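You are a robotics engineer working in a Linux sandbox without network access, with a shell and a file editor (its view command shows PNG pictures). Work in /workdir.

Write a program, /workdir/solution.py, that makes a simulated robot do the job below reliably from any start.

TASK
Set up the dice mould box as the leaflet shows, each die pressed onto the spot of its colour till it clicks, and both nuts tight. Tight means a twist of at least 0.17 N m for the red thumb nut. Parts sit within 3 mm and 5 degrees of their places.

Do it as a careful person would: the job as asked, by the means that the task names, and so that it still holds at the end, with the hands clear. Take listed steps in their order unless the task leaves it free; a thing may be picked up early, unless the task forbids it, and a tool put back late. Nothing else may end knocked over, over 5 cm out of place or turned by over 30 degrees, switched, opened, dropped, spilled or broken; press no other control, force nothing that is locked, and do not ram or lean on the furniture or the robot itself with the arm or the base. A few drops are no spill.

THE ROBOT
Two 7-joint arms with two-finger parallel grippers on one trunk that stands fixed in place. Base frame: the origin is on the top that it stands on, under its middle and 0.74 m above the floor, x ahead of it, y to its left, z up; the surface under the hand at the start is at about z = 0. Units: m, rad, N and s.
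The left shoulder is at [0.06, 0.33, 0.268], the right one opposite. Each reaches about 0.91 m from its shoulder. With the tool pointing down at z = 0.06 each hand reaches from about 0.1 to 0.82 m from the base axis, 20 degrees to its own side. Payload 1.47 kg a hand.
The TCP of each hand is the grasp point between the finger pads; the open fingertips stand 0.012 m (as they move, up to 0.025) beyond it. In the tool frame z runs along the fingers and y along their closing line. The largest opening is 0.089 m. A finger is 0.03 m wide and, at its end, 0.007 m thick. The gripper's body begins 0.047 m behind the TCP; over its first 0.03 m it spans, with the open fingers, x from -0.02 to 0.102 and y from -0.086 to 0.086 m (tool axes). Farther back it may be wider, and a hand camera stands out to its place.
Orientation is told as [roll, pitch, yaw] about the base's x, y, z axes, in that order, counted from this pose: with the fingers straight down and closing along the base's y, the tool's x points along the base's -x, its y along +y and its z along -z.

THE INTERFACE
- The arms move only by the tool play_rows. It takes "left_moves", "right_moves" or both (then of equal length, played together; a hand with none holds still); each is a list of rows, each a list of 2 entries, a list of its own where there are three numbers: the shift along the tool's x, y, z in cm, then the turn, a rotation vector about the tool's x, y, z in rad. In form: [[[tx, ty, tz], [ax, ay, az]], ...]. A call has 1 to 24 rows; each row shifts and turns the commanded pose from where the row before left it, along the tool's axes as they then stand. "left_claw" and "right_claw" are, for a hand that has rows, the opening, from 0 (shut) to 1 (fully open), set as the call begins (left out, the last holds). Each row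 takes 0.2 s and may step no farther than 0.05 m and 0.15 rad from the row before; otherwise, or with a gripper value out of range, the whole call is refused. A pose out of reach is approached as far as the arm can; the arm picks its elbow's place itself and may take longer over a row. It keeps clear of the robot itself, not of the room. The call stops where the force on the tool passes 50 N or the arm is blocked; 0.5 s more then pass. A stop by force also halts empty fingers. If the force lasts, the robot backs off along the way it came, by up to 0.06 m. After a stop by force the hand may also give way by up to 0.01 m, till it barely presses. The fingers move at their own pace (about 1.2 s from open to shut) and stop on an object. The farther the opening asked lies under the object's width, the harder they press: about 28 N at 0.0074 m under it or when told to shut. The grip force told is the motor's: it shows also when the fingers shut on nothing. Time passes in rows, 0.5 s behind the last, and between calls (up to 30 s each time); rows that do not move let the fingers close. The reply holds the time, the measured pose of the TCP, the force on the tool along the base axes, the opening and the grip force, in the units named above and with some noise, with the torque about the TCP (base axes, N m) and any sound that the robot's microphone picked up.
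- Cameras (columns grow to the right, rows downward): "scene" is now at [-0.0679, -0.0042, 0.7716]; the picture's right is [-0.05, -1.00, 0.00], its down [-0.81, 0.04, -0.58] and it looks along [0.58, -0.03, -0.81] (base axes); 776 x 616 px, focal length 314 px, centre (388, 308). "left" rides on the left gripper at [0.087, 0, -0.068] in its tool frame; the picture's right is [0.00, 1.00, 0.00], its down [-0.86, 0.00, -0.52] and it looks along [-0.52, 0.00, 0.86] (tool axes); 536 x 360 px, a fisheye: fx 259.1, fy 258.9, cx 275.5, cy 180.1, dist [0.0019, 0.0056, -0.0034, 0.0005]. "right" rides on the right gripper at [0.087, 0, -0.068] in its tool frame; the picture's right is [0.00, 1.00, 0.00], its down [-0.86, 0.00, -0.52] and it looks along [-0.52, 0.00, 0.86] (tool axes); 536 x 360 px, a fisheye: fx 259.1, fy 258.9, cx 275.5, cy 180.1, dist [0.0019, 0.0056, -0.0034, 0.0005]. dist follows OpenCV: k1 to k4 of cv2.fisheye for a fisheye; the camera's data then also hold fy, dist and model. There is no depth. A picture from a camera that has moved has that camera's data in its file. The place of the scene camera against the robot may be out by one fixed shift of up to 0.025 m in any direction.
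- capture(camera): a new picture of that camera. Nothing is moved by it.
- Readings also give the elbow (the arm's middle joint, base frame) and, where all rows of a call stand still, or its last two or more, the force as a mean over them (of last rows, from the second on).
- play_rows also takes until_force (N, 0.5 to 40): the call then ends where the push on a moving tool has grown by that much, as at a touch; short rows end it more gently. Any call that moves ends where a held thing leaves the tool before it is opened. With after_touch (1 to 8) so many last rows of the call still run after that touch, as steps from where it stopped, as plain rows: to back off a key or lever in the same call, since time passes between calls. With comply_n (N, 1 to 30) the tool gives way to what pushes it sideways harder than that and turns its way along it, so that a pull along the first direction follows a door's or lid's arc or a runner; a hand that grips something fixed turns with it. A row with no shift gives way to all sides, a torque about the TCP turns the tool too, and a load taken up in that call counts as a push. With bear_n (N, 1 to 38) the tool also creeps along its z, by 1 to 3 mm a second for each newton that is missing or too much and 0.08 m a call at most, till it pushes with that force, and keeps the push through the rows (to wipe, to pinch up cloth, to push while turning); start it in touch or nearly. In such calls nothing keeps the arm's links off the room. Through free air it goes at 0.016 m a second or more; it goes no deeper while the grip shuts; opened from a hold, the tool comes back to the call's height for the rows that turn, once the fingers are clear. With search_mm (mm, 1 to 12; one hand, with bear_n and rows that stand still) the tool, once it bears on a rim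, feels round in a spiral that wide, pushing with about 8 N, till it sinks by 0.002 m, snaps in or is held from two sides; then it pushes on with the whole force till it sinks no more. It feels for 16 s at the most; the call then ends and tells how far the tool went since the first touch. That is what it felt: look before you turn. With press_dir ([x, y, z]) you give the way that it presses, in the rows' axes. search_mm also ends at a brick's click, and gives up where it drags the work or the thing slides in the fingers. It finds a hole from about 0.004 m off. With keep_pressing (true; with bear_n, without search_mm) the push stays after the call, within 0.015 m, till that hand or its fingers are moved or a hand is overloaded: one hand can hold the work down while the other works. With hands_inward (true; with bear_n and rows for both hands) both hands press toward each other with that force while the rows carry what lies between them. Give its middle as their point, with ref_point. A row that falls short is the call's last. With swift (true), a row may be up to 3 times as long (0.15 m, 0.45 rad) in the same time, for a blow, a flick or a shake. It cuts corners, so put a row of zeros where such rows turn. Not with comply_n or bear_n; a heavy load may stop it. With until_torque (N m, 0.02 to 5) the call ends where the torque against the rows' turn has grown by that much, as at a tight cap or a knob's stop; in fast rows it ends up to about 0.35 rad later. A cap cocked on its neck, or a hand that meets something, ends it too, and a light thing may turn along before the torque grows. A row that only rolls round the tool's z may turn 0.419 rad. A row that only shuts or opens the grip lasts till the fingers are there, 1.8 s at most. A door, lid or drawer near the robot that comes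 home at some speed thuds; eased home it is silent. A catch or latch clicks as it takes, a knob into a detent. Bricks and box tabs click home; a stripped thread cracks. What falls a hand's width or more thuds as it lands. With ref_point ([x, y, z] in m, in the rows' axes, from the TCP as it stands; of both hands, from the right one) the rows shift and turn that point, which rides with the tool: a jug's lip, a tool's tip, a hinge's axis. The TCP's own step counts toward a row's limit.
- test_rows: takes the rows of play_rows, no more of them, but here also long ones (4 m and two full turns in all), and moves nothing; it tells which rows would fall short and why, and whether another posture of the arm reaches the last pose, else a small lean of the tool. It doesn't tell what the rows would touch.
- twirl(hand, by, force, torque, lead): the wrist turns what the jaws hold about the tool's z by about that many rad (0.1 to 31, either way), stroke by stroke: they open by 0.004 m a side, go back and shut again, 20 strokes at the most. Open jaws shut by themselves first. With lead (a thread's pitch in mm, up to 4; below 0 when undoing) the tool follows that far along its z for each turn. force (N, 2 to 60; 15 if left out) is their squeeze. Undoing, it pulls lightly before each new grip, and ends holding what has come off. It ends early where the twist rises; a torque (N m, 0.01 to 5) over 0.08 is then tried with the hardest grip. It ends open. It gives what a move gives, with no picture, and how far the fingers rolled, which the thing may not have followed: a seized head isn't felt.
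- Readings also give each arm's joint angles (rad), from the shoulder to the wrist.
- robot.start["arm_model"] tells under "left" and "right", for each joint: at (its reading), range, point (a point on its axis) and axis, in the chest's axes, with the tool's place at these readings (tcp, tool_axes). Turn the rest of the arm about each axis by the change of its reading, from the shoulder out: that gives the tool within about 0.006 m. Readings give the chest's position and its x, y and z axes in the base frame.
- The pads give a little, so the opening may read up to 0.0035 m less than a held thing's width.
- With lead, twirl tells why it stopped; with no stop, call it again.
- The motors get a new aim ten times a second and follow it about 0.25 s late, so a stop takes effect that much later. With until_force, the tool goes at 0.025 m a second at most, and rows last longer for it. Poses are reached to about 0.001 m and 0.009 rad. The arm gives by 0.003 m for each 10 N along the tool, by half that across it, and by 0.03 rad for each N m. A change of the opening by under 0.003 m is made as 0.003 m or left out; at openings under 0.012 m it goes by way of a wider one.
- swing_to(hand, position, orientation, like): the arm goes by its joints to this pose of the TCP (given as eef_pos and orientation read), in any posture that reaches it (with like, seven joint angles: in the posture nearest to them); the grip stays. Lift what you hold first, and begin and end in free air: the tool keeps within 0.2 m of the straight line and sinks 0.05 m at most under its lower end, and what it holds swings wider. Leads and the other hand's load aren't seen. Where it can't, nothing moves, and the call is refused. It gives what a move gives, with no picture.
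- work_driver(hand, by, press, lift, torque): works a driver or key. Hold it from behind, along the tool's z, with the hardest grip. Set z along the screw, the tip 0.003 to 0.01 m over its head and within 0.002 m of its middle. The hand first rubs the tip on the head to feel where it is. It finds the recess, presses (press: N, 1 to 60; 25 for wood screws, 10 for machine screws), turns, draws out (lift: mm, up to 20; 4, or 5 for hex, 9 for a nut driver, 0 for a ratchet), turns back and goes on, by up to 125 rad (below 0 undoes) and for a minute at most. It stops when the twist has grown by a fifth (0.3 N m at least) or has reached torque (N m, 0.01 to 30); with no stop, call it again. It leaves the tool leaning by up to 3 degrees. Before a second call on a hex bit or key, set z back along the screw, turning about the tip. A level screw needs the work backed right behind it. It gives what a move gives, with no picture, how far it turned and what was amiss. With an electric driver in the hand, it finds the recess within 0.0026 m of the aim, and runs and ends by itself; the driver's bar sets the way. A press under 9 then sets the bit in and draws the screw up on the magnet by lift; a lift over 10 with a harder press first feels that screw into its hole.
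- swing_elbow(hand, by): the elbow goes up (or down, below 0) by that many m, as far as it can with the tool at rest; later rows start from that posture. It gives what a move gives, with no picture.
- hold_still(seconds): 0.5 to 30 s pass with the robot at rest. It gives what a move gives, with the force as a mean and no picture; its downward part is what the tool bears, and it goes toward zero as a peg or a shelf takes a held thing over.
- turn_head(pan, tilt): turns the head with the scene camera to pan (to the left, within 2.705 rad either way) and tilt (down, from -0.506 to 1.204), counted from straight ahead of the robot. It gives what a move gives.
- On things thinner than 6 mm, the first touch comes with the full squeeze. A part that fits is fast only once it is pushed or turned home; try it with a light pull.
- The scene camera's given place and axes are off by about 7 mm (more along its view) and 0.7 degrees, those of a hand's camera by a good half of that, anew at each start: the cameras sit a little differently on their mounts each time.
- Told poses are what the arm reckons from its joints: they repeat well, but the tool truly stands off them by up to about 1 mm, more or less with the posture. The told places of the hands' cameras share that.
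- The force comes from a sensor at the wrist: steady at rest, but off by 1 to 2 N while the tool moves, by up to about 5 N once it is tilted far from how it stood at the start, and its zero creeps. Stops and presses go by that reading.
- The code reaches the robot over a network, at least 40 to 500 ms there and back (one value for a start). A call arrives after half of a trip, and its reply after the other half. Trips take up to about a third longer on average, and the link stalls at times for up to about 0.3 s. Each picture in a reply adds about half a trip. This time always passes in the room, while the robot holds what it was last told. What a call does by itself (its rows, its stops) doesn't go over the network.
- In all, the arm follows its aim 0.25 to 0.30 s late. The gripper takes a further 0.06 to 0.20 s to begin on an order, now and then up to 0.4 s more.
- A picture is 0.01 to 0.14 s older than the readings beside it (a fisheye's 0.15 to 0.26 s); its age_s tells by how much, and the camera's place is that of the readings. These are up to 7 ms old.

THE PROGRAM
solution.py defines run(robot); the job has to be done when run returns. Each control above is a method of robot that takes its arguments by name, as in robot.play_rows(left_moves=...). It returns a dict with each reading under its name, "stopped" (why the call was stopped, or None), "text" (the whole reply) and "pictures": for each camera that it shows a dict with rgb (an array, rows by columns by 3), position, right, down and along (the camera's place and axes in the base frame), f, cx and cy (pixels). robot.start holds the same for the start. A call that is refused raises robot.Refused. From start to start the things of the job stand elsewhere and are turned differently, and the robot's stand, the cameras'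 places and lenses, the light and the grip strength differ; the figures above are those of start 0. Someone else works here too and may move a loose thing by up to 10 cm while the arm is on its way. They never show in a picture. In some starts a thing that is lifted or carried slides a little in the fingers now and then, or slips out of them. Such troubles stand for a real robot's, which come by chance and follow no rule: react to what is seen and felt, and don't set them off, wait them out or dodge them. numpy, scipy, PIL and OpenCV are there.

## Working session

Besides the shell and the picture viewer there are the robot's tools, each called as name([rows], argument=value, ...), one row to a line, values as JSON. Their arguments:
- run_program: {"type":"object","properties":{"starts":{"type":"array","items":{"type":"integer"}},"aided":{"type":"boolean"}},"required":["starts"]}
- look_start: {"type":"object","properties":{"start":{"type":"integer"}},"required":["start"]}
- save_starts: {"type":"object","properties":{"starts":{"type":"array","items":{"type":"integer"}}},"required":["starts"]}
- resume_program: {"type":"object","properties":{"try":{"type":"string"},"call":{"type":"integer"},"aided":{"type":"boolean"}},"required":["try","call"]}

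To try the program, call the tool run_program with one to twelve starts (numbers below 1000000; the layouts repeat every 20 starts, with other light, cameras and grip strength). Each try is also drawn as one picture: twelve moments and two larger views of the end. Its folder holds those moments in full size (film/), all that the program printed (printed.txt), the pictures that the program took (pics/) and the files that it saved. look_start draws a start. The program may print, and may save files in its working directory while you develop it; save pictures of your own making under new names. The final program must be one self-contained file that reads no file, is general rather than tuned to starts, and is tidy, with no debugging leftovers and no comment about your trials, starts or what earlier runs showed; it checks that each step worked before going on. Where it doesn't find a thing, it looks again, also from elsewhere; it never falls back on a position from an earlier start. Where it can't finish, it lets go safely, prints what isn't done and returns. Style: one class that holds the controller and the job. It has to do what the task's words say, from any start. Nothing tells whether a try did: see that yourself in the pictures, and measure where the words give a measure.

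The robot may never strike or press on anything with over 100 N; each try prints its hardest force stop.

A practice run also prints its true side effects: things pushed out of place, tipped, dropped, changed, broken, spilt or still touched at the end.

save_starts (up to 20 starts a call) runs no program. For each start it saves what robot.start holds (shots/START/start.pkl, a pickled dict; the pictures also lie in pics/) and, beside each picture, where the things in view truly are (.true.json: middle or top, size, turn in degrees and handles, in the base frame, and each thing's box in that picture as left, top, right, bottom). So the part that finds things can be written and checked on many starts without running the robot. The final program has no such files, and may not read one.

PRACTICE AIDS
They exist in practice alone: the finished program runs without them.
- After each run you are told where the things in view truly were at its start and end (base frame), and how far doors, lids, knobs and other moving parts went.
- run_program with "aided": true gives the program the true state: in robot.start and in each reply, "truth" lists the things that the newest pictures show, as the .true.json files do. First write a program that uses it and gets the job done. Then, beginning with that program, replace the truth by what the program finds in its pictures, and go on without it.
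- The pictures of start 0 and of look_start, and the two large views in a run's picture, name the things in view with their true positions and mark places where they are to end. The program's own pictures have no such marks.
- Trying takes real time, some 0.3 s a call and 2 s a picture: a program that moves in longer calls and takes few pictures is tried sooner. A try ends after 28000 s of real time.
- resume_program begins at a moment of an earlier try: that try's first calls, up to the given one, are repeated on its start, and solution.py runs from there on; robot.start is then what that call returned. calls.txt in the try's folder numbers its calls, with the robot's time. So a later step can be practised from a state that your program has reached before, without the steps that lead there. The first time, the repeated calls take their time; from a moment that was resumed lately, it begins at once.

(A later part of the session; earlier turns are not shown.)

```bash
cd /workdir; cat dev/vis.py; cat dev/dbg.py
```

```text
# ---------------------------------------------------------------------- pictures

# Hue range in degrees of each colour, and the saturation or else the chroma that it has at least.
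COLOURS = {
    "red": (-12, 10, 0.52, 0.3), "orange": (11, 30, 0.6, 0.36), "yellow": (36, 62, 0.6, 0.38),
    "green": (85, 158, 0.33, 0.2), "teal": (163, 205, 0.26, 0.16), "blue": (207, 243, 0.33, 0.2),
    "purple": (247, 295, 0.22, 0.2), "pink": (-50, -5, 0.2, 0.2), "table": (28, 56, 0.21, 1.0),
}
WOOD = np.array([1.12, 1.0, 0.75])
CELL = 5 * MM
MAP_X, MAP_Y = np.arange(-0.15, 0.95, CELL), np.arange(-0.8, 0.85, CELL)


def project(cam, points):
    q = (np.asarray(points, float) - cam.pose[:3, 3]) @ cam.pose[:3, :3]
    r = np.maximum(np.hypot(q[..., 0], q[..., 1]), 1e-9)
    angle = np.arctan2(r, q[..., 2])
    scale = angle * np.polyval(np.r_[cam.dist[::-1], 1], np.minimum(angle * angle, 2)) / r
    return q[..., :2] * scale[..., None] * cam.focal + cam.centre


def sample(image, pixels):
    pixels = np.atleast_2d(pixels).astype(np.float32)
    if pixels.ndim == 2:
        return sample(image, pixels[None])[0]
    return cv2.remap(image, pixels[..., 0], pixels[..., 1], cv2.INTER_LINEAR)


def colour_mask(cam, colour):
    """Pixels of a colour (1.0 or 0.0), worked out once a picture."""
    if colour not in cam.masks:
        hue, sat, val = np.moveaxis(cam.hsv, -1, 0)
        if colour == "black":
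            mask = val < 0.21
        elif colour == "dark":
            mask = (val < 0.4) & (sat * val < 0.15)
        elif colour == "white":
            mask = (sat < 0.17) & (val > 0.3)
        elif colour == "glass":
            red, green, blue = np.moveaxis(cv2.blur(cam.rgb, (3, 3)), -1, 0)
            mask = (green > 1.05 * red) & (blue > 0.95 * red) & (blue < 1.35 * green) & (val > 0.17)
        else:
            low, high, least, chroma = COLOURS[colour]
            mask = ((hue - low) % 360 <= high - low) & ((sat > least) | (sat * val > chroma)) & (val > 0.1)
            if colour == "pink":
                mask &= (sat < 0.62) | (hue < 345)
            elif colour == "table":
                mask &= sat < 0.52
        cam.masks[colour] = mask
    return cam.masks[colour].astype(np.float32)


def paint(image, pixels, patches):
    for patch in patches:
        cv2.fillConvexPoly(image, cv2.convexHull(np.round(pixels[patch] * 8).astype(np.int32)), 1.0, shift=3)
    return image


def hiding(cam, things, margin=2):
    """The picture with some (shape, pose) pairs blanked out."""
    hidden = np.zeros_like(cam.clear)
    for shape, at in things:
        paint(hidden, project(cam, carry(at, shape.cloud)), shape.patches)
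    hidden = cv2.dilate(hidden, np.ones((2 * margin + 1,) * 2, np.uint8))
    return Bag(**{**vars(cam), "clear": cam.clear * (1 - hidden)})


def slide(cam, shape, at, reach):
    """Slides a silhouette to where it covers its colour best; gives the score and the shift in space."""
    points = carry(at, shape.cloud)
    pixels = project(cam, points)
    corner = np.floor(pixels.min(0)) - 5
    size = (np.ceil(pixels.max(0)) + 6 - corner).astype(int)
    inside = paint(np.zeros(size[::-1], np.float32), pixels - corner, shape.patches)
    band = cv2.dilate(inside, np.ones((7, 7), np.uint8)) - inside
    template = inside / max(inside.sum(), 1) - band / max(band.sum(), 1)
    move = np.float32([[1, 0, reach - corner[0]], [0, 1, reach - corner[1]]])
    window = cv2.warpAffine((colour_mask(cam, shape.colour) - 0.5) * cam.clear, move, size + 2 * reach)
    _, score, _, best = cv2.minMaxLoc(cv2.matchTemplate(window, template, cv2.TM_CCORR))
    probe = project(cam, points.mean(0) + [[0, 0, 0], [MM, 0, 0], [0, MM, 0]])
    return score, np.r_[np.linalg.lstsq((probe[1:] - probe[0]).T, np.array(best) - reach)[0] * MM, 0]


def outline(cam, points, shape):
    """Samples on the silhouette of a union of convex pieces, as (from, to, share) on its edges."""
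    view = points - cam.pose[:3, 3]
    axis = unit(view.mean(0))
    side = unit(np.cross(cam.pose[:3, 1], axis))
    flat = view @ np.c_[side, np.cross(axis, side)] / np.maximum(view @ axis, 0.01)[:, None] * cam.focal[0]
    hulls = [p[cv2.convexHull(flat[p].astype(np.float32), returnPoints=False)[:, 0]] for p in shape.pieces]
    found = []
    for k, hull in enumerate(hulls):
        after = np.roll(hull, -1)
        ends = np.r_[0, np.cumsum(norm(flat[after] - flat[hull]))]
        spacing = max(shape.spacing, ends[-1] / 600)
        along = np.arange(spacing / 2, ends[-1], spacing)
        edge = np.searchsorted(ends, along, side="right") - 1
        share = (along - ends[edge]) / np.diff(ends)[edge]
        a, b = hull[edge], after[edge]
        step = flat[b] - flat[a]
        at = flat[a] + share[:, None] * step + 1.5 * np.c_[step[:, 1], -step[:, 0]] / norm(step)[:, None]
        free = np.ones(len(at), bool)
        for other in hulls[:k] + hulls[k + 1:]:
            e = flat[np.roll(other, -1)] - flat[other]
            d = at[:, None] - flat[other]
            free &= ~(e[:, 0] * d[..., 1] - e[:, 1] * d[..., 0] > 0).all(1)
        found.append(np.c_[a, b, share][free])
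    found = np.vstack(found)
    return found[:, 0].astype(int), found[:, 1].astype(int), found[:, 2:]


def find_edges(cam, mask, at, normal, reach):
    """How far along each normal the picture steps from the part to its background."""
    t = np.arange(-reach - 3, reach + 3.01, 0.5)
    line = at[:, None] + t[:, None] * normal[:, None]
    total = np.cumsum(sample(mask, line), 1)
    drop = (2 * total[:, 6:-6] - total[:, 1:-11] - total[:, 11:-1]) / 5
    best = np.argmax(drop - 0.25 * abs(t[6:-6]) / reach, 1)
    rows = np.arange(len(at))
    rgb = sample(cam.rgb, line)[rows[:, None], best[:, None] + np.arange(2, 12)]
    inner, outer = rgb[:, :2].mean(1), rgb[:, -2:].mean(1)
    gap = inner - outer
    blend = np.einsum("ijk,ik->ij", rgb[:, 2:-2] - outer[:, None], gap) / (norm(gap)[:, None] ** 2 + 1e-6)
    return t[best + 4] - 0.25 + 0.5 * blend.clip(0, 1).sum(1), (drop[rows, best] > 0.55) & (norm(gap) > 0.06)


def match(cam, shape, at, reach):
    """Pairs a shape's silhouette with edges of the picture."""
    a, b, share = outline(cam, carry(at, shape.points), shape)
    along = shape.points[b] - shape.points[a]
    place = shape.points[a] + share * along
    pixels = project(cam, carry(at, place))
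    step = project(cam, carry(at, place + 1e-3 * along)) - pixels
    normal = np.c_[step[:, 1], -step[:, 0]] / np.maximum(norm(step), 1e-12)[:, None]
    offset, good = find_edges(cam, colour_mask(cam, shape.colour), pixels, normal, reach)
    visible = (sample(cam.clear, pixels) > 0.99) & (place[:, 2] > shape.shade)
    good &= visible
    return Bag(place=place[good], normal=normal[good], edge=(pixels + offset[:, None] * normal)[good],
               visible=int(visible.sum()), count=len(place))


def misfit(cam, at, pairs):
    return np.sum((project(cam, carry(at, pairs.place)) - pairs.edge) * pairs.normal, 1)


def settle(residual, x, spread, scale, rounds=2):
    """Robust least squares with a Gaussian prior about zero."""
    for _ in range(rounds):
        r = residual(x)
        jac = np.array([(residual(x + 1e-6 * e) - r) / 1e-6 for e in np.eye(len(x))]).T
        weight = 1 / (1 + (r / scale) ** 2) ** 2 / scale ** 2
        normal = jac.T @ (jac * weight[:, None]) + np.diag(spread ** -2.0)
        x = x - np.linalg.solve(normal, jac.T @ (weight * r) + x / spread ** 2)
    return x


def fit(cams, shapes, guess, spread, axes=None, reaches=(6, 3, 2)):
    """Fits a pose to silhouettes. spread: how far it may shift along (mm) and turn about (rad) the axes.

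    The score is the share of the visible outline that agrees with the pictures."""
    axes = guess if axes is None else axes
    spread = np.maximum(np.array(spread, float) * [MM, MM, MM, 1, 1, 1], 1e-6)
    views = list(itertools.product(cams, shapes))

    def place(x):
        return axes @ pose(x[:3], turn(x[3:])) @ inv(axes) @ guess

    def residual(x):
        at = place(x)
        return np.concatenate([misfit(cam, at, p) for (cam, _), p in zip(views, pairs)])

    x = np.zeros(6)
    for reach in reaches:
        pairs = [match(cam, shape, place(x), reach) for cam, shape in views]
        x = settle(residual, x, spread, reach / 3)
    visible, count = sum(p.visible for p in pairs), sum(p.count for p in pairs)
    agree = np.exp(-(residual(x) / 0.9) ** 2).sum()
    return Bag(x=x, pose=place(x), pairs=pairs, agree=agree, visible=visible, seen=visible / max(count, 1),
               score=agree / max(visible, 0.35 * count, 1))


def guess_anyhow(cams, shape, place):
    """Guesses at a shape that lies in any way near a place: many random poses climb into its colour."""
    rng, count = np.random.default_rng(0), 240
    middle, size = shape.points.mean(0), norm(shape.points - shape.points.mean(0)).max()
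    points = np.vstack([rng.permutation(shape.points)[:50], rng.permutation(shape.cloud)[:50]]) - middle
    maps = []
    for cam in cams:
        mask = colour_mask(cam, shape.colour) * cam.clear
        other = cv2.erode((cam.clear > mask).astype(np.uint8), np.ones((2, 2), np.uint8))
        outside, unsure = (cv2.distanceTransform(m, cv2.DIST_L2, 3).clip(0, 300) for m in (other, (1 - mask).astype(np.uint8)))
        maps.append(outside + 0.05 * unsure + 1.5 * (1 - mask))

    def cost(places, rots):
        at = places[:, None] + points @ rots.transpose(0, 2, 1)
        pixels = [project(cam, at).clip(0, np.array(cam.clear.shape[::-1]) - 1) for cam in cams]
        return sum(sample(m, p).mean(1) for m, p in zip(maps, pixels)) + (-at[..., 2].min(1)).clip(0) / MM

    places = place + rng.normal(0, 0.3 * size, (count, 3))
    rots = Rotation.from_quat(rng.normal(size=(count, 4))).as_matrix()
    costs = cost(places, rots)
    for step in np.geomspace(0.6, 0.03, 160):
        steps = step * rng.normal(size=(count, 6)) * rng.random((count, 1))
        moved, turned = places + 0.6 * size * steps[:, :3], Rotation.from_rotvec(steps[:, 3:]).as_matrix() @ rots
        new = cost(moved, turned)
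        better = new < costs
        places[better], rots[better], costs[better] = moved[better], turned[better], new[better]
    return [pose(places[k] - rots[k] @ middle, rots[k]) for k in np.argsort(costs)[:60:2]]


def evidence(cams, colour, z):
    """Map of how surely the level z is filled by a colour, by the vote of all pictures that show it."""
    yes, against, votes = 0, 0, 0
    for cam in cams:
        if z not in cam.levels:
            points = np.stack(np.broadcast_arrays(MAP_X[:, None], MAP_Y, z), -1)
            cam.levels[z] = np.round(project(cam, points)).astype(np.int16), norm(points - cam.pose[:3, 3]).astype(np.float16)
        pixels, distance = cam.levels[z][0], cam.levels[z][1].astype(np.float32)
        mask = colour_mask(cam, colour)
        layers = np.dstack([mask, (1 - mask) * (0.4 + 0.6 * colour_mask(cam, "table"))]) * cam.clear[..., None]
        hit, miss = np.moveaxis(cv2.remap(layers, pixels, None, cv2.INTER_NEAREST), -1, 0)
        yes, against, votes = yes + hit / distance ** 3, against + miss / distance ** 3, votes + hit
    return yes / (yes + against + 1e-3) * np.minimum(votes / 1.6, 1) ** 2


def find_pattern(level, probes, yaws, count=1):
    """Best places on the table for probes (colour, weight, points); level(colour, z) gives the maps."""
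    pad = 70
    best, best_yaw = np.full((len(MAP_X), len(MAP_Y)), -9.0), np.zeros((len(MAP_X), len(MAP_Y)))
    layers = [(colour, round(z / 0.006) * 0.006) for colour, _, points in probes for z in points[:, 2]]
    maps = {layer: np.pad(level(*layer), pad) for layer in set(layers)}
    weights = [weight / len(points) for _, weight, points in probes for _ in points]
    points = np.vstack([points for _, _, points in probes])
    for yaw in yaws:
        cells = np.round(points @ turn(UP * yaw).T / CELL).astype(int)[:, :2] + pad
        total = np.zeros(best.shape, np.float32)
        for layer, weight, (i, j) in zip(layers, weights, cells):
            total += weight * maps[layer][i:i + len(MAP_X), j:j + len(MAP_Y)]
        best_yaw[total > best] = yaw
        best = np.maximum(best, total)
    found = []
    for _ in range(count):
        i, j = np.unravel_index(best.argmax(), best.shape)
        found.append(Bag(score=best[i, j], pose=flat_pose(MAP_X[i], MAP_Y[j], best_yaw[i, j])))
        ends = carry(found[-1].pose, np.outer((-0.7, 0.7), AHEAD) * points[:, 0].max())
        ends = np.round((ends[:, :2] - [MAP_X[0], MAP_Y[0]]) / CELL).astype(int)[:, ::-1].tolist()
        cv2.line(best, *ends, -9, 7)
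    return found




import pickle, sys, time, traceback
np.set_printoptions(precision=1, suppress=True, linewidth=200)
LOG = open("log.txt", "w")
SAVE = True
SPARE_ROUNDS = 10
def log(*a): print(*a, file=LOG, flush=True)
def xyz(T): return (T[:3, 3] * 1e3)
Plain = MouldBoxJob
class MouldBoxJob(Plain):
    depth = 0; ncall = 0; npic = 0
    def t(s): return "%4d %6.1f" % (s.ncall, s.now["time_s"]) + "  " * s.depth
    def call(s, control, **k):
        stop = Plain.call(s, control, **k); s.ncall += 1
        if control == "hold_still" and "heard" not in s.now: return stop
        h = k.get("hand") or ("left" if "left_moves" in k else "right")
        o = {a: v for a, v in k.items() if not a.endswith(("_moves", "position", "orientation", "like", "hand"))}
        log(s.t(), ".", control[:5], h[0], len(k.get(h + "_moves", ())), " ".join("%s=%.2g" % (a[-5:], v) for a, v in o.items()), xyz(s.tool(h)), "F", s.force(h), "w%.1f" % (s.width(h) * 1e3),
            stop[:110], s.now.get("heard", ""), s.now.get("fingers rolled", ""), "q" + ",".join("%.1f" % v for v in s.joints(h)[:6]) if control == "swing_to" or "blocked" in stop or len(k.get(h + "_moves", ())) > 13 else "")
        return stop
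    def in_reach(s, hand, poses):
        r = Plain.in_reach(s, hand, poses); s.ncall += 1
        if not r: log(s.t(), "test fails", hand, xyz(poses[-1]), "top %.2f" % max(p[2, 3] for p in poses))
        return r
    def look(s, hand):
        raw = {}
        robot = s.robot
        def capture(camera):
            raw.update(robot.capture(camera=camera)); return raw
        s.robot = Bag(capture=capture)
        s.robot.hold_still = robot.hold_still; s.robot.Refused = robot.Refused
        try: cam = Plain.look(s, hand)
        finally: s.robot = robot
        s.ncall += 1; s.npic += 1; cam.n = s.npic
        if SAVE:
            d = dict(raw["pictures"][hand]); d["rgb"] = cv2.imencode(".webp", d["rgb"], [cv2.IMWRITE_WEBP_QUALITY, 101])[1]
            now = {k: v for k, v in s.now.items() if k not in ("pictures", "text")}
            def plain(t): return Bag(**{k: v for k, v in vars(t).items() if k not in ("rests", "views")}, ri=next((i for i, r in enumerate(PARTS[t.kind].rests) if r is t.rests), None))
            state = dict(arms=s.arms, steps=s.steps, base=s.base, leaflet=s.leaflet, rack=s.rack, loose=[plain(t) for t in s.loose])
            with open("views%d.pkl" % (s.npic // 60), "ab") as f: pickle.dump((s.npic, hand, d, now, state, raw.get("truth")), f)
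        s.truth = raw.get("truth")
        log(s.t(), "pic", s.npic, hand)
        return cam
    def true_in(s, kind, near):
        T = [np.array(t["centre"]) for t in getattr(s, "truth", None) or () if all(w in t["name"] for w in kind.split()) and "centre" in t]
        return (min(T, key=lambda p: norm(p - near)) - near) * 1e3 if T else ""
    def take_stock(s, cams):
        r = Plain.take_stock(s, cams)
        log(s.t(), "stock", " | ".join("%s %s %.2f z%.1f" % (t.kind, (carry(t.pose, PARTS[t.kind].middle) * 1e3).round().astype(int), t.score, t.pose[2, 2]) for t in s.loose)); return r
    def inspect(s, hand, thing):
        p = carry(thing.pose, PARTS[thing.kind].middle)
        try: Plain.inspect(s, hand, thing)
        finally:
            q = carry(thing.pose, PARTS[thing.kind].middle); log(s.t(), "inspect", thing.kind, "%.2f" % thing.score, (q - p) * 1e3, "truth", s.true_in(thing.kind, q))
    def refit_load(s, hand, cams):
        f = Plain.refit_load(s, hand, cams); l = s.arms[hand].load
        log(s.t(), "load", l.kind, len(cams), f, "|".join("%.2f %s" % (g.score, g.x * 1e3) for g in LAST[-(3 if cams[1:] or l.kind == "frame" else 1):]), "truth", s.true_in(l.kind, carry(s.tool(hand) @ l.hold, PARTS[l.kind].middle))); return f
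    def refit_base(s, cams, spread=2.0):
        b = s.base; r = Plain.refit_base(s, cams, spread)
        log(s.t(), "base", r, "%.2f" % LAST[-1].score, xyz(s.base) - xyz(b), "%.1f" % (wrap(heading(s.base[:3, 0]) - heading(b[:3, 0])) * 1e3)); return r
    def side_view(s, hand):
        t = time.process_time(); r = Plain.side_view(s, hand); log(s.t(), "side", len(r), "base %.2f" % LAST[-1].score, LAST[-1].x * 1e3, "cpu %.1f" % (time.process_time() - t)); return r
    def calibrate(s, hand, far):
        r = Plain.calibrate(s, hand, far); log(s.t(), "eye", hand, len(r), s.arms[hand].eye * 1e3, xyz(s.base), np.degrees(heading(s.base[:3, 0]))); return r
    def choose(s, *a):
        w = Plain.choose(s, *a); log(s.t(), "choose", w.kind, w.hand, w.ready, "%.1f" % w.cost, xyz(w.tool), "open %.0f" % (w.opening * 1e3)); return w
    def plan_meeting(s, giver):
        t = time.process_time(); m = Plain.plan_meeting(s, giver); log(s.t(), "meeting", m and ("%.1f" % m.cost, xyz(m.offer), m.offer[:3, 2]), "cpu %.1f" % (time.process_time() - t)); return m
def traced(name):
    def method(s, *a, **k):
        log(s.t(), name, *[x if isinstance(x, (str, int, float)) else getattr(x, "kind", "") for x in a]); s.depth += 1
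        try:
            r = getattr(Plain, name)(s, *a, **k)
            if r is not None: log(s.t(), name, "->", r)
            return r
        except RuntimeError as e:
            log(s.t(), "!!", name, e); raise
        finally: s.depth -= 1
    setattr(MouldBoxJob, name, method)
for name in "fill put_in hand_over set_down survey lower_in slot_in press feel_top turn_nut free_hands get_ready hunt".split(): traced(name)
LAST = [None]; plain_fit = fit
def fit(*a, **k):
    LAST.append(plain_fit(*a, **k)); del LAST[:-4]; return LAST[-1]
def run(robot):
    job = MouldBoxJob(robot)
    try: job.work()
    except Exception:
        log(traceback.format_exc()); print(traceback.format_exc()[-600:])
    import resource
    print("t=%.0f calls=%d pics=%d cpu=%.0f mem=%.0f" % (job.now["time_s"], job.ncall, job.npic, time.process_time(), resource.getrusage(resource.RUSAGE_SELF).ru_maxrss / 1e3))
```

```bash
cd /workdir; cat tmp/lg.sh tmp/ev.sh tmp/ld.py; ls runs; sh tmp/ev.sh 022_start18 | head -80
```

```text
# usage: lg.sh run from to   (call numbers)
grep -v 'pic ' /workdir/runs/$1/log.txt | awk -v a=$2 -v b=$3 '$1>=a && $1<=b' | sed 's/play_ //; s/(.* hand): the force on the tool changed.* row.s line[^ ]*/TOUCH/; s/the force on the tool changed by as much as was asked; the commanded pose now.\{0,12\}/TOUCH/; s/stopped in//; s/it sank and bears again, or is held from two sides/SANK/; s/  */ /g' | cut -c1-${4:-150}
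# usage: ev.sh run [pattern]
grep -v ' \. \|pic \|stock' /workdir/runs/$1/log.txt | grep "${2:-.}" | sed 's/  */ /g' | cut -c1-130
import pickle,json,time,sys,glob,copy
exec("".join(open('/workdir/dev/'+f).read() for f in ("geo.py","vis.py","parts.py","ctl.py","see.py","job.py")))
np.set_printoptions(precision=1,suppress=True,linewidth=190)
class Run:
    def __init__(s,name):
        s.name=name; s.V={}
        for f in sorted(glob.glob(f'/workdir/runs/{name}/views*.pkl')):
            with open(f,'rb') as fh:
                while True:
                    try: v=pickle.load(fh)
                    except EOFError: break
                    s.V[v[0]]=v
        st=int(name.split('start')[1].split('_')[0])%20
        s.robot=Bag(start=pickle.load(open(f'/workdir/shots/{st}/start.pkl','rb')))
        s.job=MouldBoxJob(s.robot)
    def restore(s,n):
        _,h,d,now,state,truth=s.V[n]; j=s.job; state=copy.deepcopy(state)
        j.now=now; j.arms=state['arms']; j.steps=state['steps']; j.seats=[x for st in j.steps for x in st]
        [vars(x).setdefault('misses',0) for x in j.seats]; [vars(a).setdefault('retreat',None) for a in j.arms.values()]
        j.base,j.leaflet,j.rack=state['base'],state['leaflet'],state['rack']
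        j.loose=state['loose']
        for t in j.loose: t.views=[]; t.rests=PARTS[t.kind].rests[t.ri] if t.ri is not None and t.ri<len(PARTS[t.kind].rests) else PARTS[t.kind].rests[0]
        s.truth=truth; return j
    def arm(s,n):
        _,h,d,now,state,truth=s.V[n]; j=s.job; j.now=now
        d=dict(d); d['rgb']=cv2.imdecode(d['rgb'],1)
        j.robot=Bag(hold_still=lambda seconds:now,capture=lambda camera:{**now,'pictures':{h:d}}); return h
    def cam(s,n):
        c=s.job.look(s.arm(n)); c.n=n; return c
    def true(s,n,name):
        return [t for t in s.V[n][5] or () if all(w in t['name'] for w in name.split())]
    def pics(s,word):
        """picture numbers that precede log lines with a word"""
        out=[];last=0
        for l in open(f'/workdir/runs/{s.name}/log.txt'):
            w=l.split()
            if len(w)>3 and w[2]=='pic': last=int(w[3])
            elif len(w)>2 and w[2]==word: out.append((last,l.strip()))
        return out
def over(cam,things,k=1,crop=None):
    im=(cv2.resize(cam.rgb**.8*(.6+.4*cam.clear[...,None]),None,fx=k,fy=k,interpolation=cv2.INTER_CUBIC).clip(0,1)*255).astype('uint8')
    for sh,T in things:
        P=carry(T,sh.points);a,b,t=outline(cam,P,sh)
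        for p in ((project(cam,P[a]+t*(P[b]-P[a]))+.5)*k-.5)[::2 if k==1 else 1]:
            i,j=int(round(p[1])),int(round(p[0]))
            if 0<=i<im.shape[0] and 0<=j<im.shape[1]: im[i,j]=(255,0,255)
    if crop is not None:
        c=project(cam,crop[0]);r=crop[1];x,y=int(np.clip(c[0],r,536-r)),int(np.clip(c[1],r,360-r))
        im=im[(y-r)*k:(y+r)*k,(x-r)*k:(x+r)*k]
    return np.ascontiguousarray(im)
def label(im,t):
    cv2.putText(im,t,(3,12),0,0.42,(0,0,0),3);cv2.putText(im,t,(3,12),0,0.42,(255,255,255),1);return im
def sheet(L,cols,f='/workdir/tmp/a.png'):
    h=max(i.shape[0] for i in L);w=max(i.shape[1] for i in L)
    L=[np.pad(i,((0,h-i.shape[0]),(0,w-i.shape[1]),(0,0))) for i in L];L+=[L[0]*0]*(-len(L)%cols)
    cv2.imwrite(f,np.vstack([np.hstack(L[i:i+cols]) for i in range(0,len(L),cols)])[...,::-1])
def xyy(T): return None if T is None else np.r_[T[:2,3]*1e3,np.degrees(heading(T[:3,0]))]
002_start1
003_start18
004_start0
005_start0
006_start0
007_start0
008_start0
009_start0
010_start0
011_start0
012_start0
013_start11
013_start18
013_start2
013_start3
014_start0
014_start11
014_start14
014_start16
014_start18
014_start19
014_start2
014_start3
014_start5
014_start7
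015_start0
015_start11
015_start18
015_start5
016_start5
017_start18
018_start0
018_start11
018_start14
018_start18
018_start3
018_start5
019_start0
019_start11
019_start14
019_start18
020_start18
021_start11
022_start11
022_start18
022_start4
022_start6
022_start8
022_start9
023_start6
024_start6
 0 0.0 get_ready
 73 76.9 eye left 6 [ 0.6 -2.4 -2. -8.9 6.1 1.1 -1.4] [479. 205.6 0. ] 157.32501225920282
 101 111.1 eye right 6 [ 2.9 -0.1 1.2 -7.2 -5.3 2.8 -3.4] [479.6 205.4 0. ] 157.37984699526663
 104 119.6 survey green 
 104 119.6 base True 0.85 [-0.2 0. -0. ] -0.0
 104 119.6 fill green
 104 119.6 choose green right False 12.2 [114.6 226.1 29.3] open 52
 109 137.7 inspect green 0.88 [-0.6 -0.2 -0.4] truth [ 0.1 0.2 -0.3]
 109 137.7 choose green right False 11.4 [114.1 226.1 28.9] open 53
 112 143.8 set_down right
 117 158.0 fill green
 117 158.0 choose green right False 3.6 [435.2 62.2 26.8] open 34
 121 162.3 inspect green 0.84 [-0.3 0.2 -0.2] truth [-0.1 -0.3 -0.3]
 121 162.3 choose green right False 3.4 [434.5 62.2 26.3] open 34
 124 168.5 meeting ('1.8', array([440. , 25.4, 42.4]), array([ 0. , 0.7, -0.7])) cpu 0.2
 124 168.5 hand_over right 
 128 173.1 load green 1 True 0.93 [ 0.6 0.1 0. 43.5 11. 12.6] truth [ 0.1 0.2 -0.4]
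 134 181.1 load green 2 True 0.69 [ -0.6 -0.2 0.3 21. -13.8 -3.2]|0.68 [ -0.6 -0.2 0.3 21.4 -14.4 -3.5]|0.69 [ 4.9 -0.2 -5.4 22.2 
 145 199.4 put_in left green
 149 204.0 base True 0.96 [-0.3 0.2 -0. ] -1.4
 149 204.0 load green 1 True 0.56 [-0.2 -0.1 -0. -3.7 1.7 4.2] truth [-0.4 0.2 -0.2]
 149 204.0 lower_in left 0.005
 152 210.4 lower_in -> True
 152 210.4 press left 20
 159 217.9 fill yellow
 159 217.9 choose yellow left False 4.7 [312.6 -90.6 26.5] open 34
 163 222.1 inspect yellow 0.75 [ 0.1 0.3 -1.1] truth [-0.4 -0.5 0.3]
 163 222.1 choose yellow left False 4.3 [312.7 -90.1 26.8] open 34
 166 228.2 meeting ('1.6', array([ 239.3, -120.9, 73.4]), array([-0.3, -0.7, -0.6])) cpu 0.3
 166 228.2 hand_over left 
 170 234.8 load yellow 1 True 0.69 [-0.7 0.4 0. 12.4 -2.8 22.2] truth [ 0.2 -0.3 0.4]
 176 241.1 load yellow 2 True 0.60 [ -0.5 0.1 0.6 -15.8 -13.4 1.2]|0.59 [ -0.5 0.1 0.7 -16.5 -16. 0.5]|0.21 [ 1. -0.7 -5.3 6.7 21.
 185 256.1 put_in right yellow
 189 261.1 base True 0.96 [ 0.2 -0.3 -0. ] 0.8
 189 261.1 load yellow 1 True 0.60 [ 0.4 0.1 0. -4.5 -4.1 4.4] truth [-0.4 0.3 -0.1]
 189 261.1 lower_in right 0.005
 193 275.5 lower_in -> True
 196 279.2 fill orange
 196 279.2 choose orange left False 5.1 [412.4 372.8 26.8] open 34
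 204 293.3 inspect orange 0.72 [-0. 0.2 0.3] truth [-0.6 0.1 -0.9]
 204 293.3 choose orange left False 4.6 [412.4 373.4 27.2] open 34
 207 299.4 meeting ('1.3', array([490. , 377.5, 71.5]), array([-0. , -0.7, -0.7])) cpu 0.2
 207 299.4 hand_over left 
 211 305.5 load orange 1 True 0.54 [ 0.6 -0.1 0. -20.6 -26.4 4.1] truth [-0.1 -1.8 -0. ]
 217 314.1 load orange 2 True 0.48 [-0.5 0.2 0.7 -5.1 10.1 -4.5]|0.47 [-0.6 0.2 0.8 -0.3 7.4 -5.2]|0.25 [ -0.6 -0.2 -4. 29.4 34.6 
 225 325.4 put_in right orange
 229 329.8 base True 0.95 [-1.5 -1.6 -0. ] 3.8
 229 329.8 load orange 1 True 0.70 [ -0.7 0.4 0. -10.3 21.5 -10.2] truth [ 0.3 -0.3 1.3]
 229 329.8 lower_in right 0.005
 232 336.3 lower_in -> True
 232 336.3 press right 20
 239 344.1 feel_top right 0.0004945664549630552
 242 349.4 feel_top -> -0.0007000000000000062
 242 349.4 press right 36
 249 357.6 fill red
 249 357.6 choose red right False 4.5 [ 140.2 -111.9 28.8] open 34
 253 362.0 inspect red 0.59 [-0.4 -0. -0.2] truth [-0.3 -0.1 -1.6]
 253 362.0 choose red right False 8.0 [ 129.8 -105.6 29.5] open 34
 253 362.0 !! fill no clear way to go
 253 362.0 free_hands
 258 371.4 survey red
 302 407.9 base True 0.83 [-0.1 0.3 0. ] -0.1
 302 407.9 fill red
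 302 407.9 choose red left False 7.1 [ 135. -109.5 26.7] open 34
 307 419.1 inspect red 0.68 [-1.1 -0.6 -1.1] truth [-0.1 -0.4 -1.7]
 307 419.1 choose red left False 6.1 [ 134.9 -108.3 27.4] open 34
 310 425.5 meeting ('1.9', array([240.3, -74.5, 45.7]), array([-0.3, -0.8, -0.6])) cpu 0.1
 310 425.5 hand_over left 
 314 431.7 load red 1 True 0.61 [ 0. -0.3 -0. -42.5 7.7 11. ] truth [-0.3 -0.9 -0.2]
 320 439.9 load red 2 True 0.59 [ 0.2 0.1 -0.6 -41.5 -9.5 -20.8]|0.59 [ 0.2 0.2 -0.6 -42.2 -11.6 -21.7]|0.34 [ 5.9 1.4 -5.6 -13.3 
 328 455.1 put_in right red
 332 460.4 base True 0.89 [ 0.2 -0.2 -0. ] 0.5
 332 460.4 load red 1 True 0.39 [ 0.1 1.1 -0. -34.6 11.2 -3. ] truth [-0.8 -2.4 0.2]
 332 460.4 lower_in right 0.005
 335 466.6 lower_in -> True
 335 466.6 press right 20
 342 475.3 feel_top right 0.0013830582771603983
 345 480.5 feel_top -> 0.00020000000000000573
 345 480.5 press right 36
 352 488.9 fill purple
```

```bash
cd /workdir; sh tmp/ev.sh 022_start18 | sed -n '80,200p' | grep -v 'load \|lower_in\|press\|feel_top\|base True'
```

```text
 352 488.9 fill purple
 352 488.9 choose purple left False 17.5 [ 94. -10.2 29.6] open 37
 360 503.4 inspect purple 0.72 [-0.2 0.1 0. ] truth 
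 360 503.4 choose purple left False 16.6 [ 94. -10. 29.4] open 37
 363 509.8 meeting None cpu 0.0
 363 509.8 set_down left
 368 521.3 fill purple
 368 521.3 choose purple left False 3.3 [410.7 61.1 26.2] open 34
 372 523.9 inspect purple 0.81 [0.7 0.1 0.8] truth 
 372 523.9 choose purple left False 3.2 [411.2 60.9 26.8] open 34
 375 530.3 meeting ('1.4', array([440. , 76.6, 42.2]), array([-0. , -0.7, -0.7])) cpu 0.1
 375 530.3 hand_over left 
 394 559.3 put_in right purple
 409 581.9 fill blue
 409 581.9 choose blue left False 13.7 [ 119.8 -230.9 29.8] open 34
 414 592.5 test fails left [ 134.3 -228. 77.6] top 0.35
 415 592.5 test fails left [ 134.3 -228. 77.6] top 0.35
 416 592.5 test fails left [ 134.3 -228. 77.6] top 0.35
 417 592.5 test fails left [ 134.3 -228. 77.6] top 0.35
 418 592.5 test fails left [ 134.3 -228. 77.6] top 0.35
 419 592.5 test fails left [ 134.3 -228. 77.6] top 0.35
 420 592.5 test fails left [ 134.3 -228. 77.6] top 0.35
 421 592.5 test fails left [ 134.3 -228. 77.6] top 0.35
 422 592.5 test fails left [ 134.3 -228. 77.6] top 0.35
 423 592.5 test fails left [ 134.3 -228. 77.6] top 0.35
 424 592.5 test fails left [ 134.3 -228. 77.6] top 0.35
 425 592.5 test fails left [ 134.3 -228. 77.6] top 0.35
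 426 592.5 test fails left [ 134.3 -228. 77.6] top 0.35
 427 592.5 test fails left [ 134.3 -228. 77.6] top 0.35
 428 592.5 test fails left [ 134.3 -228. 77.6] top 0.35
 429 592.5 test fails left [ 134.3 -228. 77.6] top 0.36
 430 592.5 test fails left [ 134.3 -228. 77.6] top 0.35
 431 592.5 test fails left [ 134.3 -228. 77.6] top 0.35
 432 592.5 test fails left [ 134.3 -228. 77.6] top 0.35
 433 592.5 test fails left [ 134.3 -228. 77.6] top 0.35
 434 592.5 test fails left [ 134.3 -228. 77.6] top 0.35
 435 592.5 test fails left [ 134.3 -228. 77.6] top 0.35
 436 592.5 test fails left [ 134.3 -228. 77.6] top 0.35
 437 592.5 test fails left [ 134.3 -228. 77.6] top 0.35
 438 592.5 test fails left [ 134.3 -228. 77.6] top 0.35
 439 592.5 test fails left [ 134.3 -228. 77.6] top 0.35
 440 592.5 test fails left [ 134.3 -228. 77.6] top 0.35
 441 592.5 test fails left [ 134.3 -228. 77.6] top 0.35
 442 592.5 test fails left [ 134.3 -228. 77.6] top 0.35
 443 592.5 test fails left [ 134.3 -228. 77.6] top 0.35
 444 592.5 test fails left [ 134.3 -228. 77.6] top 0.35
 445 592.5 test fails left [ 134.3 -228. 77.6] top 0.35
 446 592.5 test fails left [ 134.3 -228. 77.6] top 0.35
 447 592.5 test fails left [ 134.3 -228. 77.6] top 0.35
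 448 592.5 test fails left [ 134.3 -228. 77.6] top 0.36
 449 592.5 test fails left [ 134.3 -228. 77.6] top 0.35
 450 592.5 test fails left [ 134.3 -228. 77.6] top 0.35
 451 592.5 test fails left [ 134.3 -228. 77.6] top 0.35
 452 592.5 test fails left [ 134.3 -228. 77.6] top 0.35
 453 592.5 test fails left [ 134.3 -228. 77.6] top 0.35
 454 600.6 !! fill the arm was blocked short of its way
 454 600.6 free_hands
 460 611.5 survey blue
 504 650.8 fill blue
 504 650.8 choose blue left False 17.1 [ 119.6 -230.9 29.5] open 34
 506 657.5 test fails left [ 134.1 -227.8 77.3] top 0.36
 507 657.5 test fails left [ 134.1 -227.8 77.3] top 0.36
 508 657.5 test fails left [ 134.1 -227.8 77.3] top 0.36
 509 657.5 test fails left [ 134.1 -227.8 77.3] top 0.36
 510 657.5 test fails left [ 134.1 -227.8 77.3] top 0.36
 511 657.5 test fails left [ 134.1 -227.8 77.3] top 0.36
 512 657.5 test fails left [ 134.1 -227.8 77.3] top 0.36
 513 657.5 test fails left [ 134.1 -227.8 77.3] top 0.38
 514 657.5 test fails left [ 134.1 -227.8 77.3] top 0.36
 515 657.5 test fails left [ 134.1 -227.8 77.3] top 0.36
 516 657.5 test fails left [ 134.1 -227.8 77.3] top 0.36
 517 657.5 test fails left [ 134.1 -227.8 77.3] top 0.36
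 518 657.5 test fails left [ 134.1 -227.8 77.3] top 0.38
 519 657.5 test fails left [ 134.1 -227.8 77.3] top 0.38
 520 657.5 test fails left [ 134.1 -227.8 77.3] top 0.36
 521 657.5 test fails left [ 134.1 -227.8 77.3] top 0.36
 522 657.5 test fails left [ 134.1 -227.8 77.3] top 0.36
 523 657.5 test fails left [ 134.1 -227.8 77.3] top 0.38
 524 657.5 test fails left [ 134.1 -227.8 77.3] top 0.36
 525 657.5 test fails left [ 134.1 -227.8 77.3] top 0.36
 526 657.5 test fails left [ 134.1 -227.8 77.3] top 0.36
 527 657.5 test fails left [ 134.1 -227.8 77.3] top 0.36
 528 657.5 test fails left [ 134.1 -227.8 77.3] top 0.36
 529 657.5 test fails left [ 134.1 -227.8 77.3] top 0.36
 530 657.5 test fails left [ 134.1 -227.8 77.3] top 0.36
 531 657.5 test fails left [ 134.1 -227.8 77.3] top 0.36
 532 657.5 test fails left [ 134.1 -227.8 77.3] top 0.35
 533 657.5 test fails left [ 134.1 -227.8 77.3] top 0.35
 534 657.5 test fails left [ 134.1 -227.8 77.3] top 0.35
 535 657.5 test fails left [ 134.1 -227.8 77.3] top 0.35
 536 657.5 test fails left [ 134.1 -227.8 77.3] top 0.36
 537 657.5 test fails left [ 134.1 -227.8 77.3] top 0.35
 538 657.5 test fails left [ 134.1 -227.8 77.3] top 0.35
 539 657.5 test fails left [ 134.1 -227.8 77.3] top 0.35
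 540 657.5 test fails left [ 134.1 -227.8 77.3] top 0.35
 541 657.5 test fails left [ 134.1 -227.8 77.3] top 0.35
 542 657.5 test fails left [ 134.1 -227.8 77.3] top 0.35
 543 657.5 test fails left [ 134.1 -227.8 77.3] top 0.35
 544 657.5 test fails left [ 134.1 -227.8 77.3] top 0.35
 545 657.5 test fails left [ 134.1 -227.8 77.3] top 0.35
 546 666.4 !! fill the arm was blocked short of its way
 546 666.4 free_hands
 551 676.5 survey blue
 595 716.1 hunt blue 
 597 722.7 test fails left [ 113.5 -130.7 146. ] top 0.34
 598 722.7 test fails left [ 113.5 -130.7 146. ] top 0.34
 599 722.7 test fails left [ 113.5 -130.7 146. ] top 0.35
 600 722.7 test fails left [ 113.5 -130.7 146. ] top 0.34
 601 722.7 test fails left [ 113.5 -130.7 146. ] top 0.35
 602 722.7 test fails left [ 113.5 -130.7 146. ] top 0.34
 603 722.7 test fails left [ 113.5 -130.7 146. ] top 0.35
 604 722.7 test fails left [ 113.5 -130.7 146. ] top 0.35
```

```bash
cd /workdir; sh tmp/ev.sh 022_start18 | sed -n '80,2000p' | grep -v 'load \|lower_in\|press\|feel_top\|base True\|test fails' | tail -60;  sh tmp/lg.sh 022_start18 405 460 200 | grep -v 'test fails'; grep stock runs/022_start18/log.txt | tail -1; grep -n -m3 'test_rows' runs/022_start18/calls.txt; sed -n '412,418p' runs/022_start18/calls.txt | cut -c1-400
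```

```text
 352 488.9 fill purple
 352 488.9 choose purple left False 17.5 [ 94. -10.2 29.6] open 37
 360 503.4 inspect purple 0.72 [-0.2 0.1 0. ] truth 
 360 503.4 choose purple left False 16.6 [ 94. -10. 29.4] open 37
 363 509.8 meeting None cpu 0.0
 363 509.8 set_down left
 368 521.3 fill purple
 368 521.3 choose purple left False 3.3 [410.7 61.1 26.2] open 34
 372 523.9 inspect purple 0.81 [0.7 0.1 0.8] truth 
 372 523.9 choose purple left False 3.2 [411.2 60.9 26.8] open 34
 375 530.3 meeting ('1.4', array([440. , 76.6, 42.2]), array([-0. , -0.7, -0.7])) cpu 0.1
 375 530.3 hand_over left 
 394 559.3 put_in right purple
 409 581.9 fill blue
 409 581.9 choose blue left False 13.7 [ 119.8 -230.9 29.8] open 34
 454 600.6 !! fill the arm was blocked short of its way
 454 600.6 free_hands
 460 611.5 survey blue
 504 650.8 fill blue
 504 650.8 choose blue left False 17.1 [ 119.6 -230.9 29.5] open 34
 546 666.4 !! fill the arm was blocked short of its way
 546 666.4 free_hands
 551 676.5 survey blue
 595 716.1 hunt blue 
 626 728.0 !! hunt the arm was blocked short of its way
 626 728.0 !! survey the arm was blocked short of its way
 626 728.0 free_hands
 630 737.2 survey blue
 674 776.3 hunt blue 
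 705 788.3 !! hunt the arm was blocked short of its way
 705 788.3 !! survey the arm was blocked short of its way
 705 788.3 free_hands
 709 796.9 survey blue
 754 837.7 hunt blue 
 785 849.7 !! hunt the arm was blocked short of its way
 785 849.7 !! survey the arm was blocked short of its way
 785 849.7 free_hands
 789 858.9 survey blue
 833 898.5 hunt blue 
 864 910.9 !! hunt the arm was blocked short of its way
 864 910.9 !! survey the arm was blocked short of its way
 864 910.9 free_hands
 868 920.9 survey blue
 912 959.0 hunt blue 
 943 970.9 !! hunt the arm was blocked short of its way
 943 970.9 !! survey the arm was blocked short of its way
 943 970.9 free_hands
 405 576.6 . r 2 [452.1 230.8 58.1] F [ 2. 2.4 19.5] w21.3 snap 
 406 578.3 . r 5 [452.1 230.9 58. ] F [0. 0.1 0.6] w21.3 
 407 579.5 . r 1 _claw=0.31 [452.1 230.8 57.9] F [-0.1 -0.3 0.5] w26.9 
 408 580.8 . r 3 [451.1 229.7 92.6] F [-0.1 -0.4 0.1] w26.9 
 409 581.9 . r 2 [451. 229.6 123.3] F [0. 0. 0.1] w26.9 
 409 581.9 fill blue
 409 581.9 choose blue left False 13.7 [ 119.8 -230.9 29.8] open 34
 411 587.5 . r 22 [ 307.8 -537.2 339.6] F [0. 0. 0.3] w26.9 q0.3,-0.8,-0.7,2.2,-0.5,1.6
 412 589.6 . swing r 0 [ 305.2 -535.4 339.4] F [-0.1 -0.3 0.1] w26.9 q-0.7,-0.5,-0.0,2.2,-0.0,1.5
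 413 592.5 . swing l 0 [219.6 52.6 360. ] F [ 0.2 0.2 -0.4] w29.6 q1.1,-0.5,-0.0,2.2,-0.0,1.5
 454 600.6 . l 14 _claw=0.38 [ 148.1 -202.9 120.9] F [ 0. 0.3 -0.1] w33.7 q1.1,0.4,0.2,1.9,0.3,0.9
 454 600.6 !! fill the arm was blocked short of its way
 454 600.6 free_hands
 455 603.0 . l 9 [ 169.4 -126.3 192.4] F [ 0.1 0.3 -0.2] w33.7 
 457 604.7 . l 4 [ 177.8 -124.2 232. ] F [ 0. 0.2 -0.3] w33.7 
 459 609.4 . l 19 [304.8 536.9 338. ] F [-0.4 -0.6 -0.5] w33.7 q0.4,-0.8,-0.7,2.2,-0.5,1.6
 460 611.5 . swing l 0 [305.4 535.3 339.6] F [ 0.2 -0.2 -0.2] w33.7 q-0.7,-0.5,-0.0,2.2,0.0,1.5
 460 611.5 survey blue
 912  959.0   stock frame [231  76   5] 0.82 z1.0 | long wall [637 405  28] 0.93 z1.0 | long wall [602 449  29] 0.74 z1.0 | short wall [742 488  29] 0.85 z1.0 | short wall [708 532  30] 0.81 z1.0 | post [770 410  10] 0.56 z-0.0 | post [332 -17  28] 0.51 z1.0 | post [580 601  28] 0.34 z1.0 | post [-50 -22  10] 0.18 z0.0 | nut [580 541   6] 0.79 z1.0 | nut [534 491   6] 0.78 z1.0 | pink [ 42 166  10] 0.59 z0.1 | blue [ 133 -229   10] 0.66 z0.1
5:5 10.4 s test_rows
9:9 13.4 s test_rows
13:13 17.8 s test_rows
412 589.6 s swing_to
413 592.5 s swing_to
414 592.9 s test_rows
415 593.1 s test_rows
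416 593.3 s test_rows
417 593.4 s test_rows
418 593.4 s test_rows
```

```bash
cd /workdir; ls runs/022_start18 | head -20; ls shots/18 shots/18/pics
```

```text
calls.txt
film
film.png
log.txt
pics
printed.txt
solution.py
views0.pkl
views1.pkl
shots/18:
pics
start.pkl

shots/18/pics:
000_left.json
000_left.png
000_left.true.json
000_right.json
000_right.png
000_right.true.json
000_scene.json
000_scene.png
000_scene.true.json
```

View /workdir/runs/022_start18/film.png

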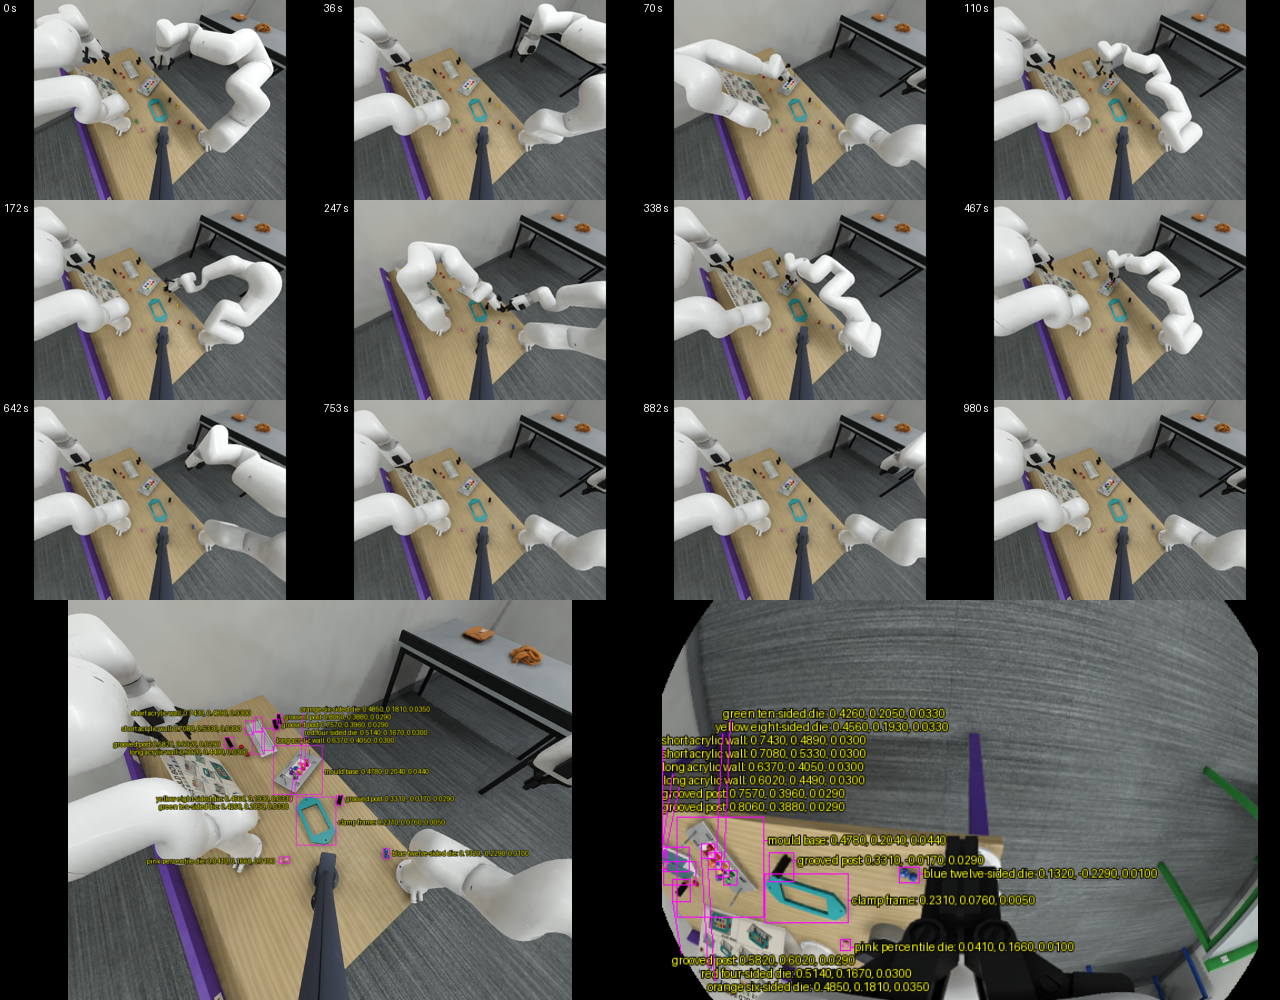

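```bash
cd /workdir; cat runs/022_start18/printed.txt | head -30; cat tmp/mk2.sh; ls tmp/*.py | tr '\n' ' '; grep -n "stock" runs/022_start18/log.txt | head -1
```

```text
Setback: no clear way to go
Setback: the arm was blocked short of its way
Setback: the arm was blocked short of its way
Setback: the arm was blocked short of its way
Setback: the arm was blocked short of its way
Setback: the arm was blocked short of its way
Setback: the arm was blocked short of its way
Setback: the arm was blocked short of its way
Not done: the blue part, the pink part, the post part, the post part, the post part, the post part, the long wall part, the long wall part, the short wall part, the short wall part, the frame part, the nut part, the nut part, tightening the nuts.
t=980 calls=947 pics=115 cpu=78 mem=554
# usage: mk2.sh drop starts...
d=$1; shift; export OMP_NUM_THREADS=1 OPENBLAS_NUM_THREADS=1
echo "$@" | tr ' ' '\n' | xargs -P2 -I{} sh -c "timeout 560 python /workdir/tmp/mock.py {} $d > /workdir/tmp/mo{}.txt 2>&1"
for s in "$@"; do uniq -c /workdir/tmp/mo$s.txt | tail -n 9 | cut -c1-160; done
tmp/ba.py tmp/c1.py tmp/col.py tmp/e1.py tmp/ed.py tmp/f2.py tmp/fitdice.py tmp/ld.py tmp/leaf.py tmp/m.py tmp/mock.py tmp/mont.py tmp/off.py tmp/p1.py tmp/p2.py tmp/pr.py tmp/sol_015.py tmp/sol_019.py tmp/stat.py tmp/sw.py tmp/sw2.py tmp/t1.py tmp/t2.py tmp/t3.py tmp/t4.py tmp/t5.py tmp/t6.py tmp/t7.py tmp/t8.py tmp/t9.py tmp/u1.py tmp/u2.py tmp/u3.py tmp/u4.py tmp/u5.py tmp/u6.py tmp/u7.py tmp/u8.py tmp/v.py tmp/x1.py tmp/x2.py tmp/y1.py tmp/y2.py tmp/y3.py tmp/y4.py tmp/y5.py tmp/y6.py tmp/y7.py tmp/y8.py tmp/z1.py tmp/z10.py tmp/z11.py tmp/z12.py tmp/z13.py tmp/z14.py tmp/z15.py tmp/z16.py tmp/z17.py tmp/z18.py tmp/z2.py tmp/z3.py tmp/z4.py tmp/z5.py tmp/z6.py tmp/z7.py tmp/z8.py tmp/z9.py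 62: 104  119.6     stock frame [231  76   5] 0.81 z1.0 | long wall [637 405  29] 0.91 z1.0 | long wall [603 449  29] 0.73 z1.0 | short wall [707 532  30] 0.82 z1.0 | short wall [742 487  30] 0.78 z1.0 | post [331 -18  28] 0.73 z1.0 | post [807 389  28] 0.71 z1.0 | post [582 600  28] 0.42 z1.0 | post [772 409  10] 0.41 z-0.0 | nut [580 541   6] 0.70 z1.0 | nut [534 493   6] 0.64 z1.0 | red [ 150 -117    8] 0.65 z-0.1 | orange [391 376  11] 0.74 z0.1 | yellow [292 -90  10] 0.84 z0.1 | green [104 233  11] 0.78 z0.1 | pink [ 41 166  10] 0.50 z0.1 | blue [ 133 -229   10] 0.65 z0.1 | purple [80  0 10] 0.78 z0.1
```

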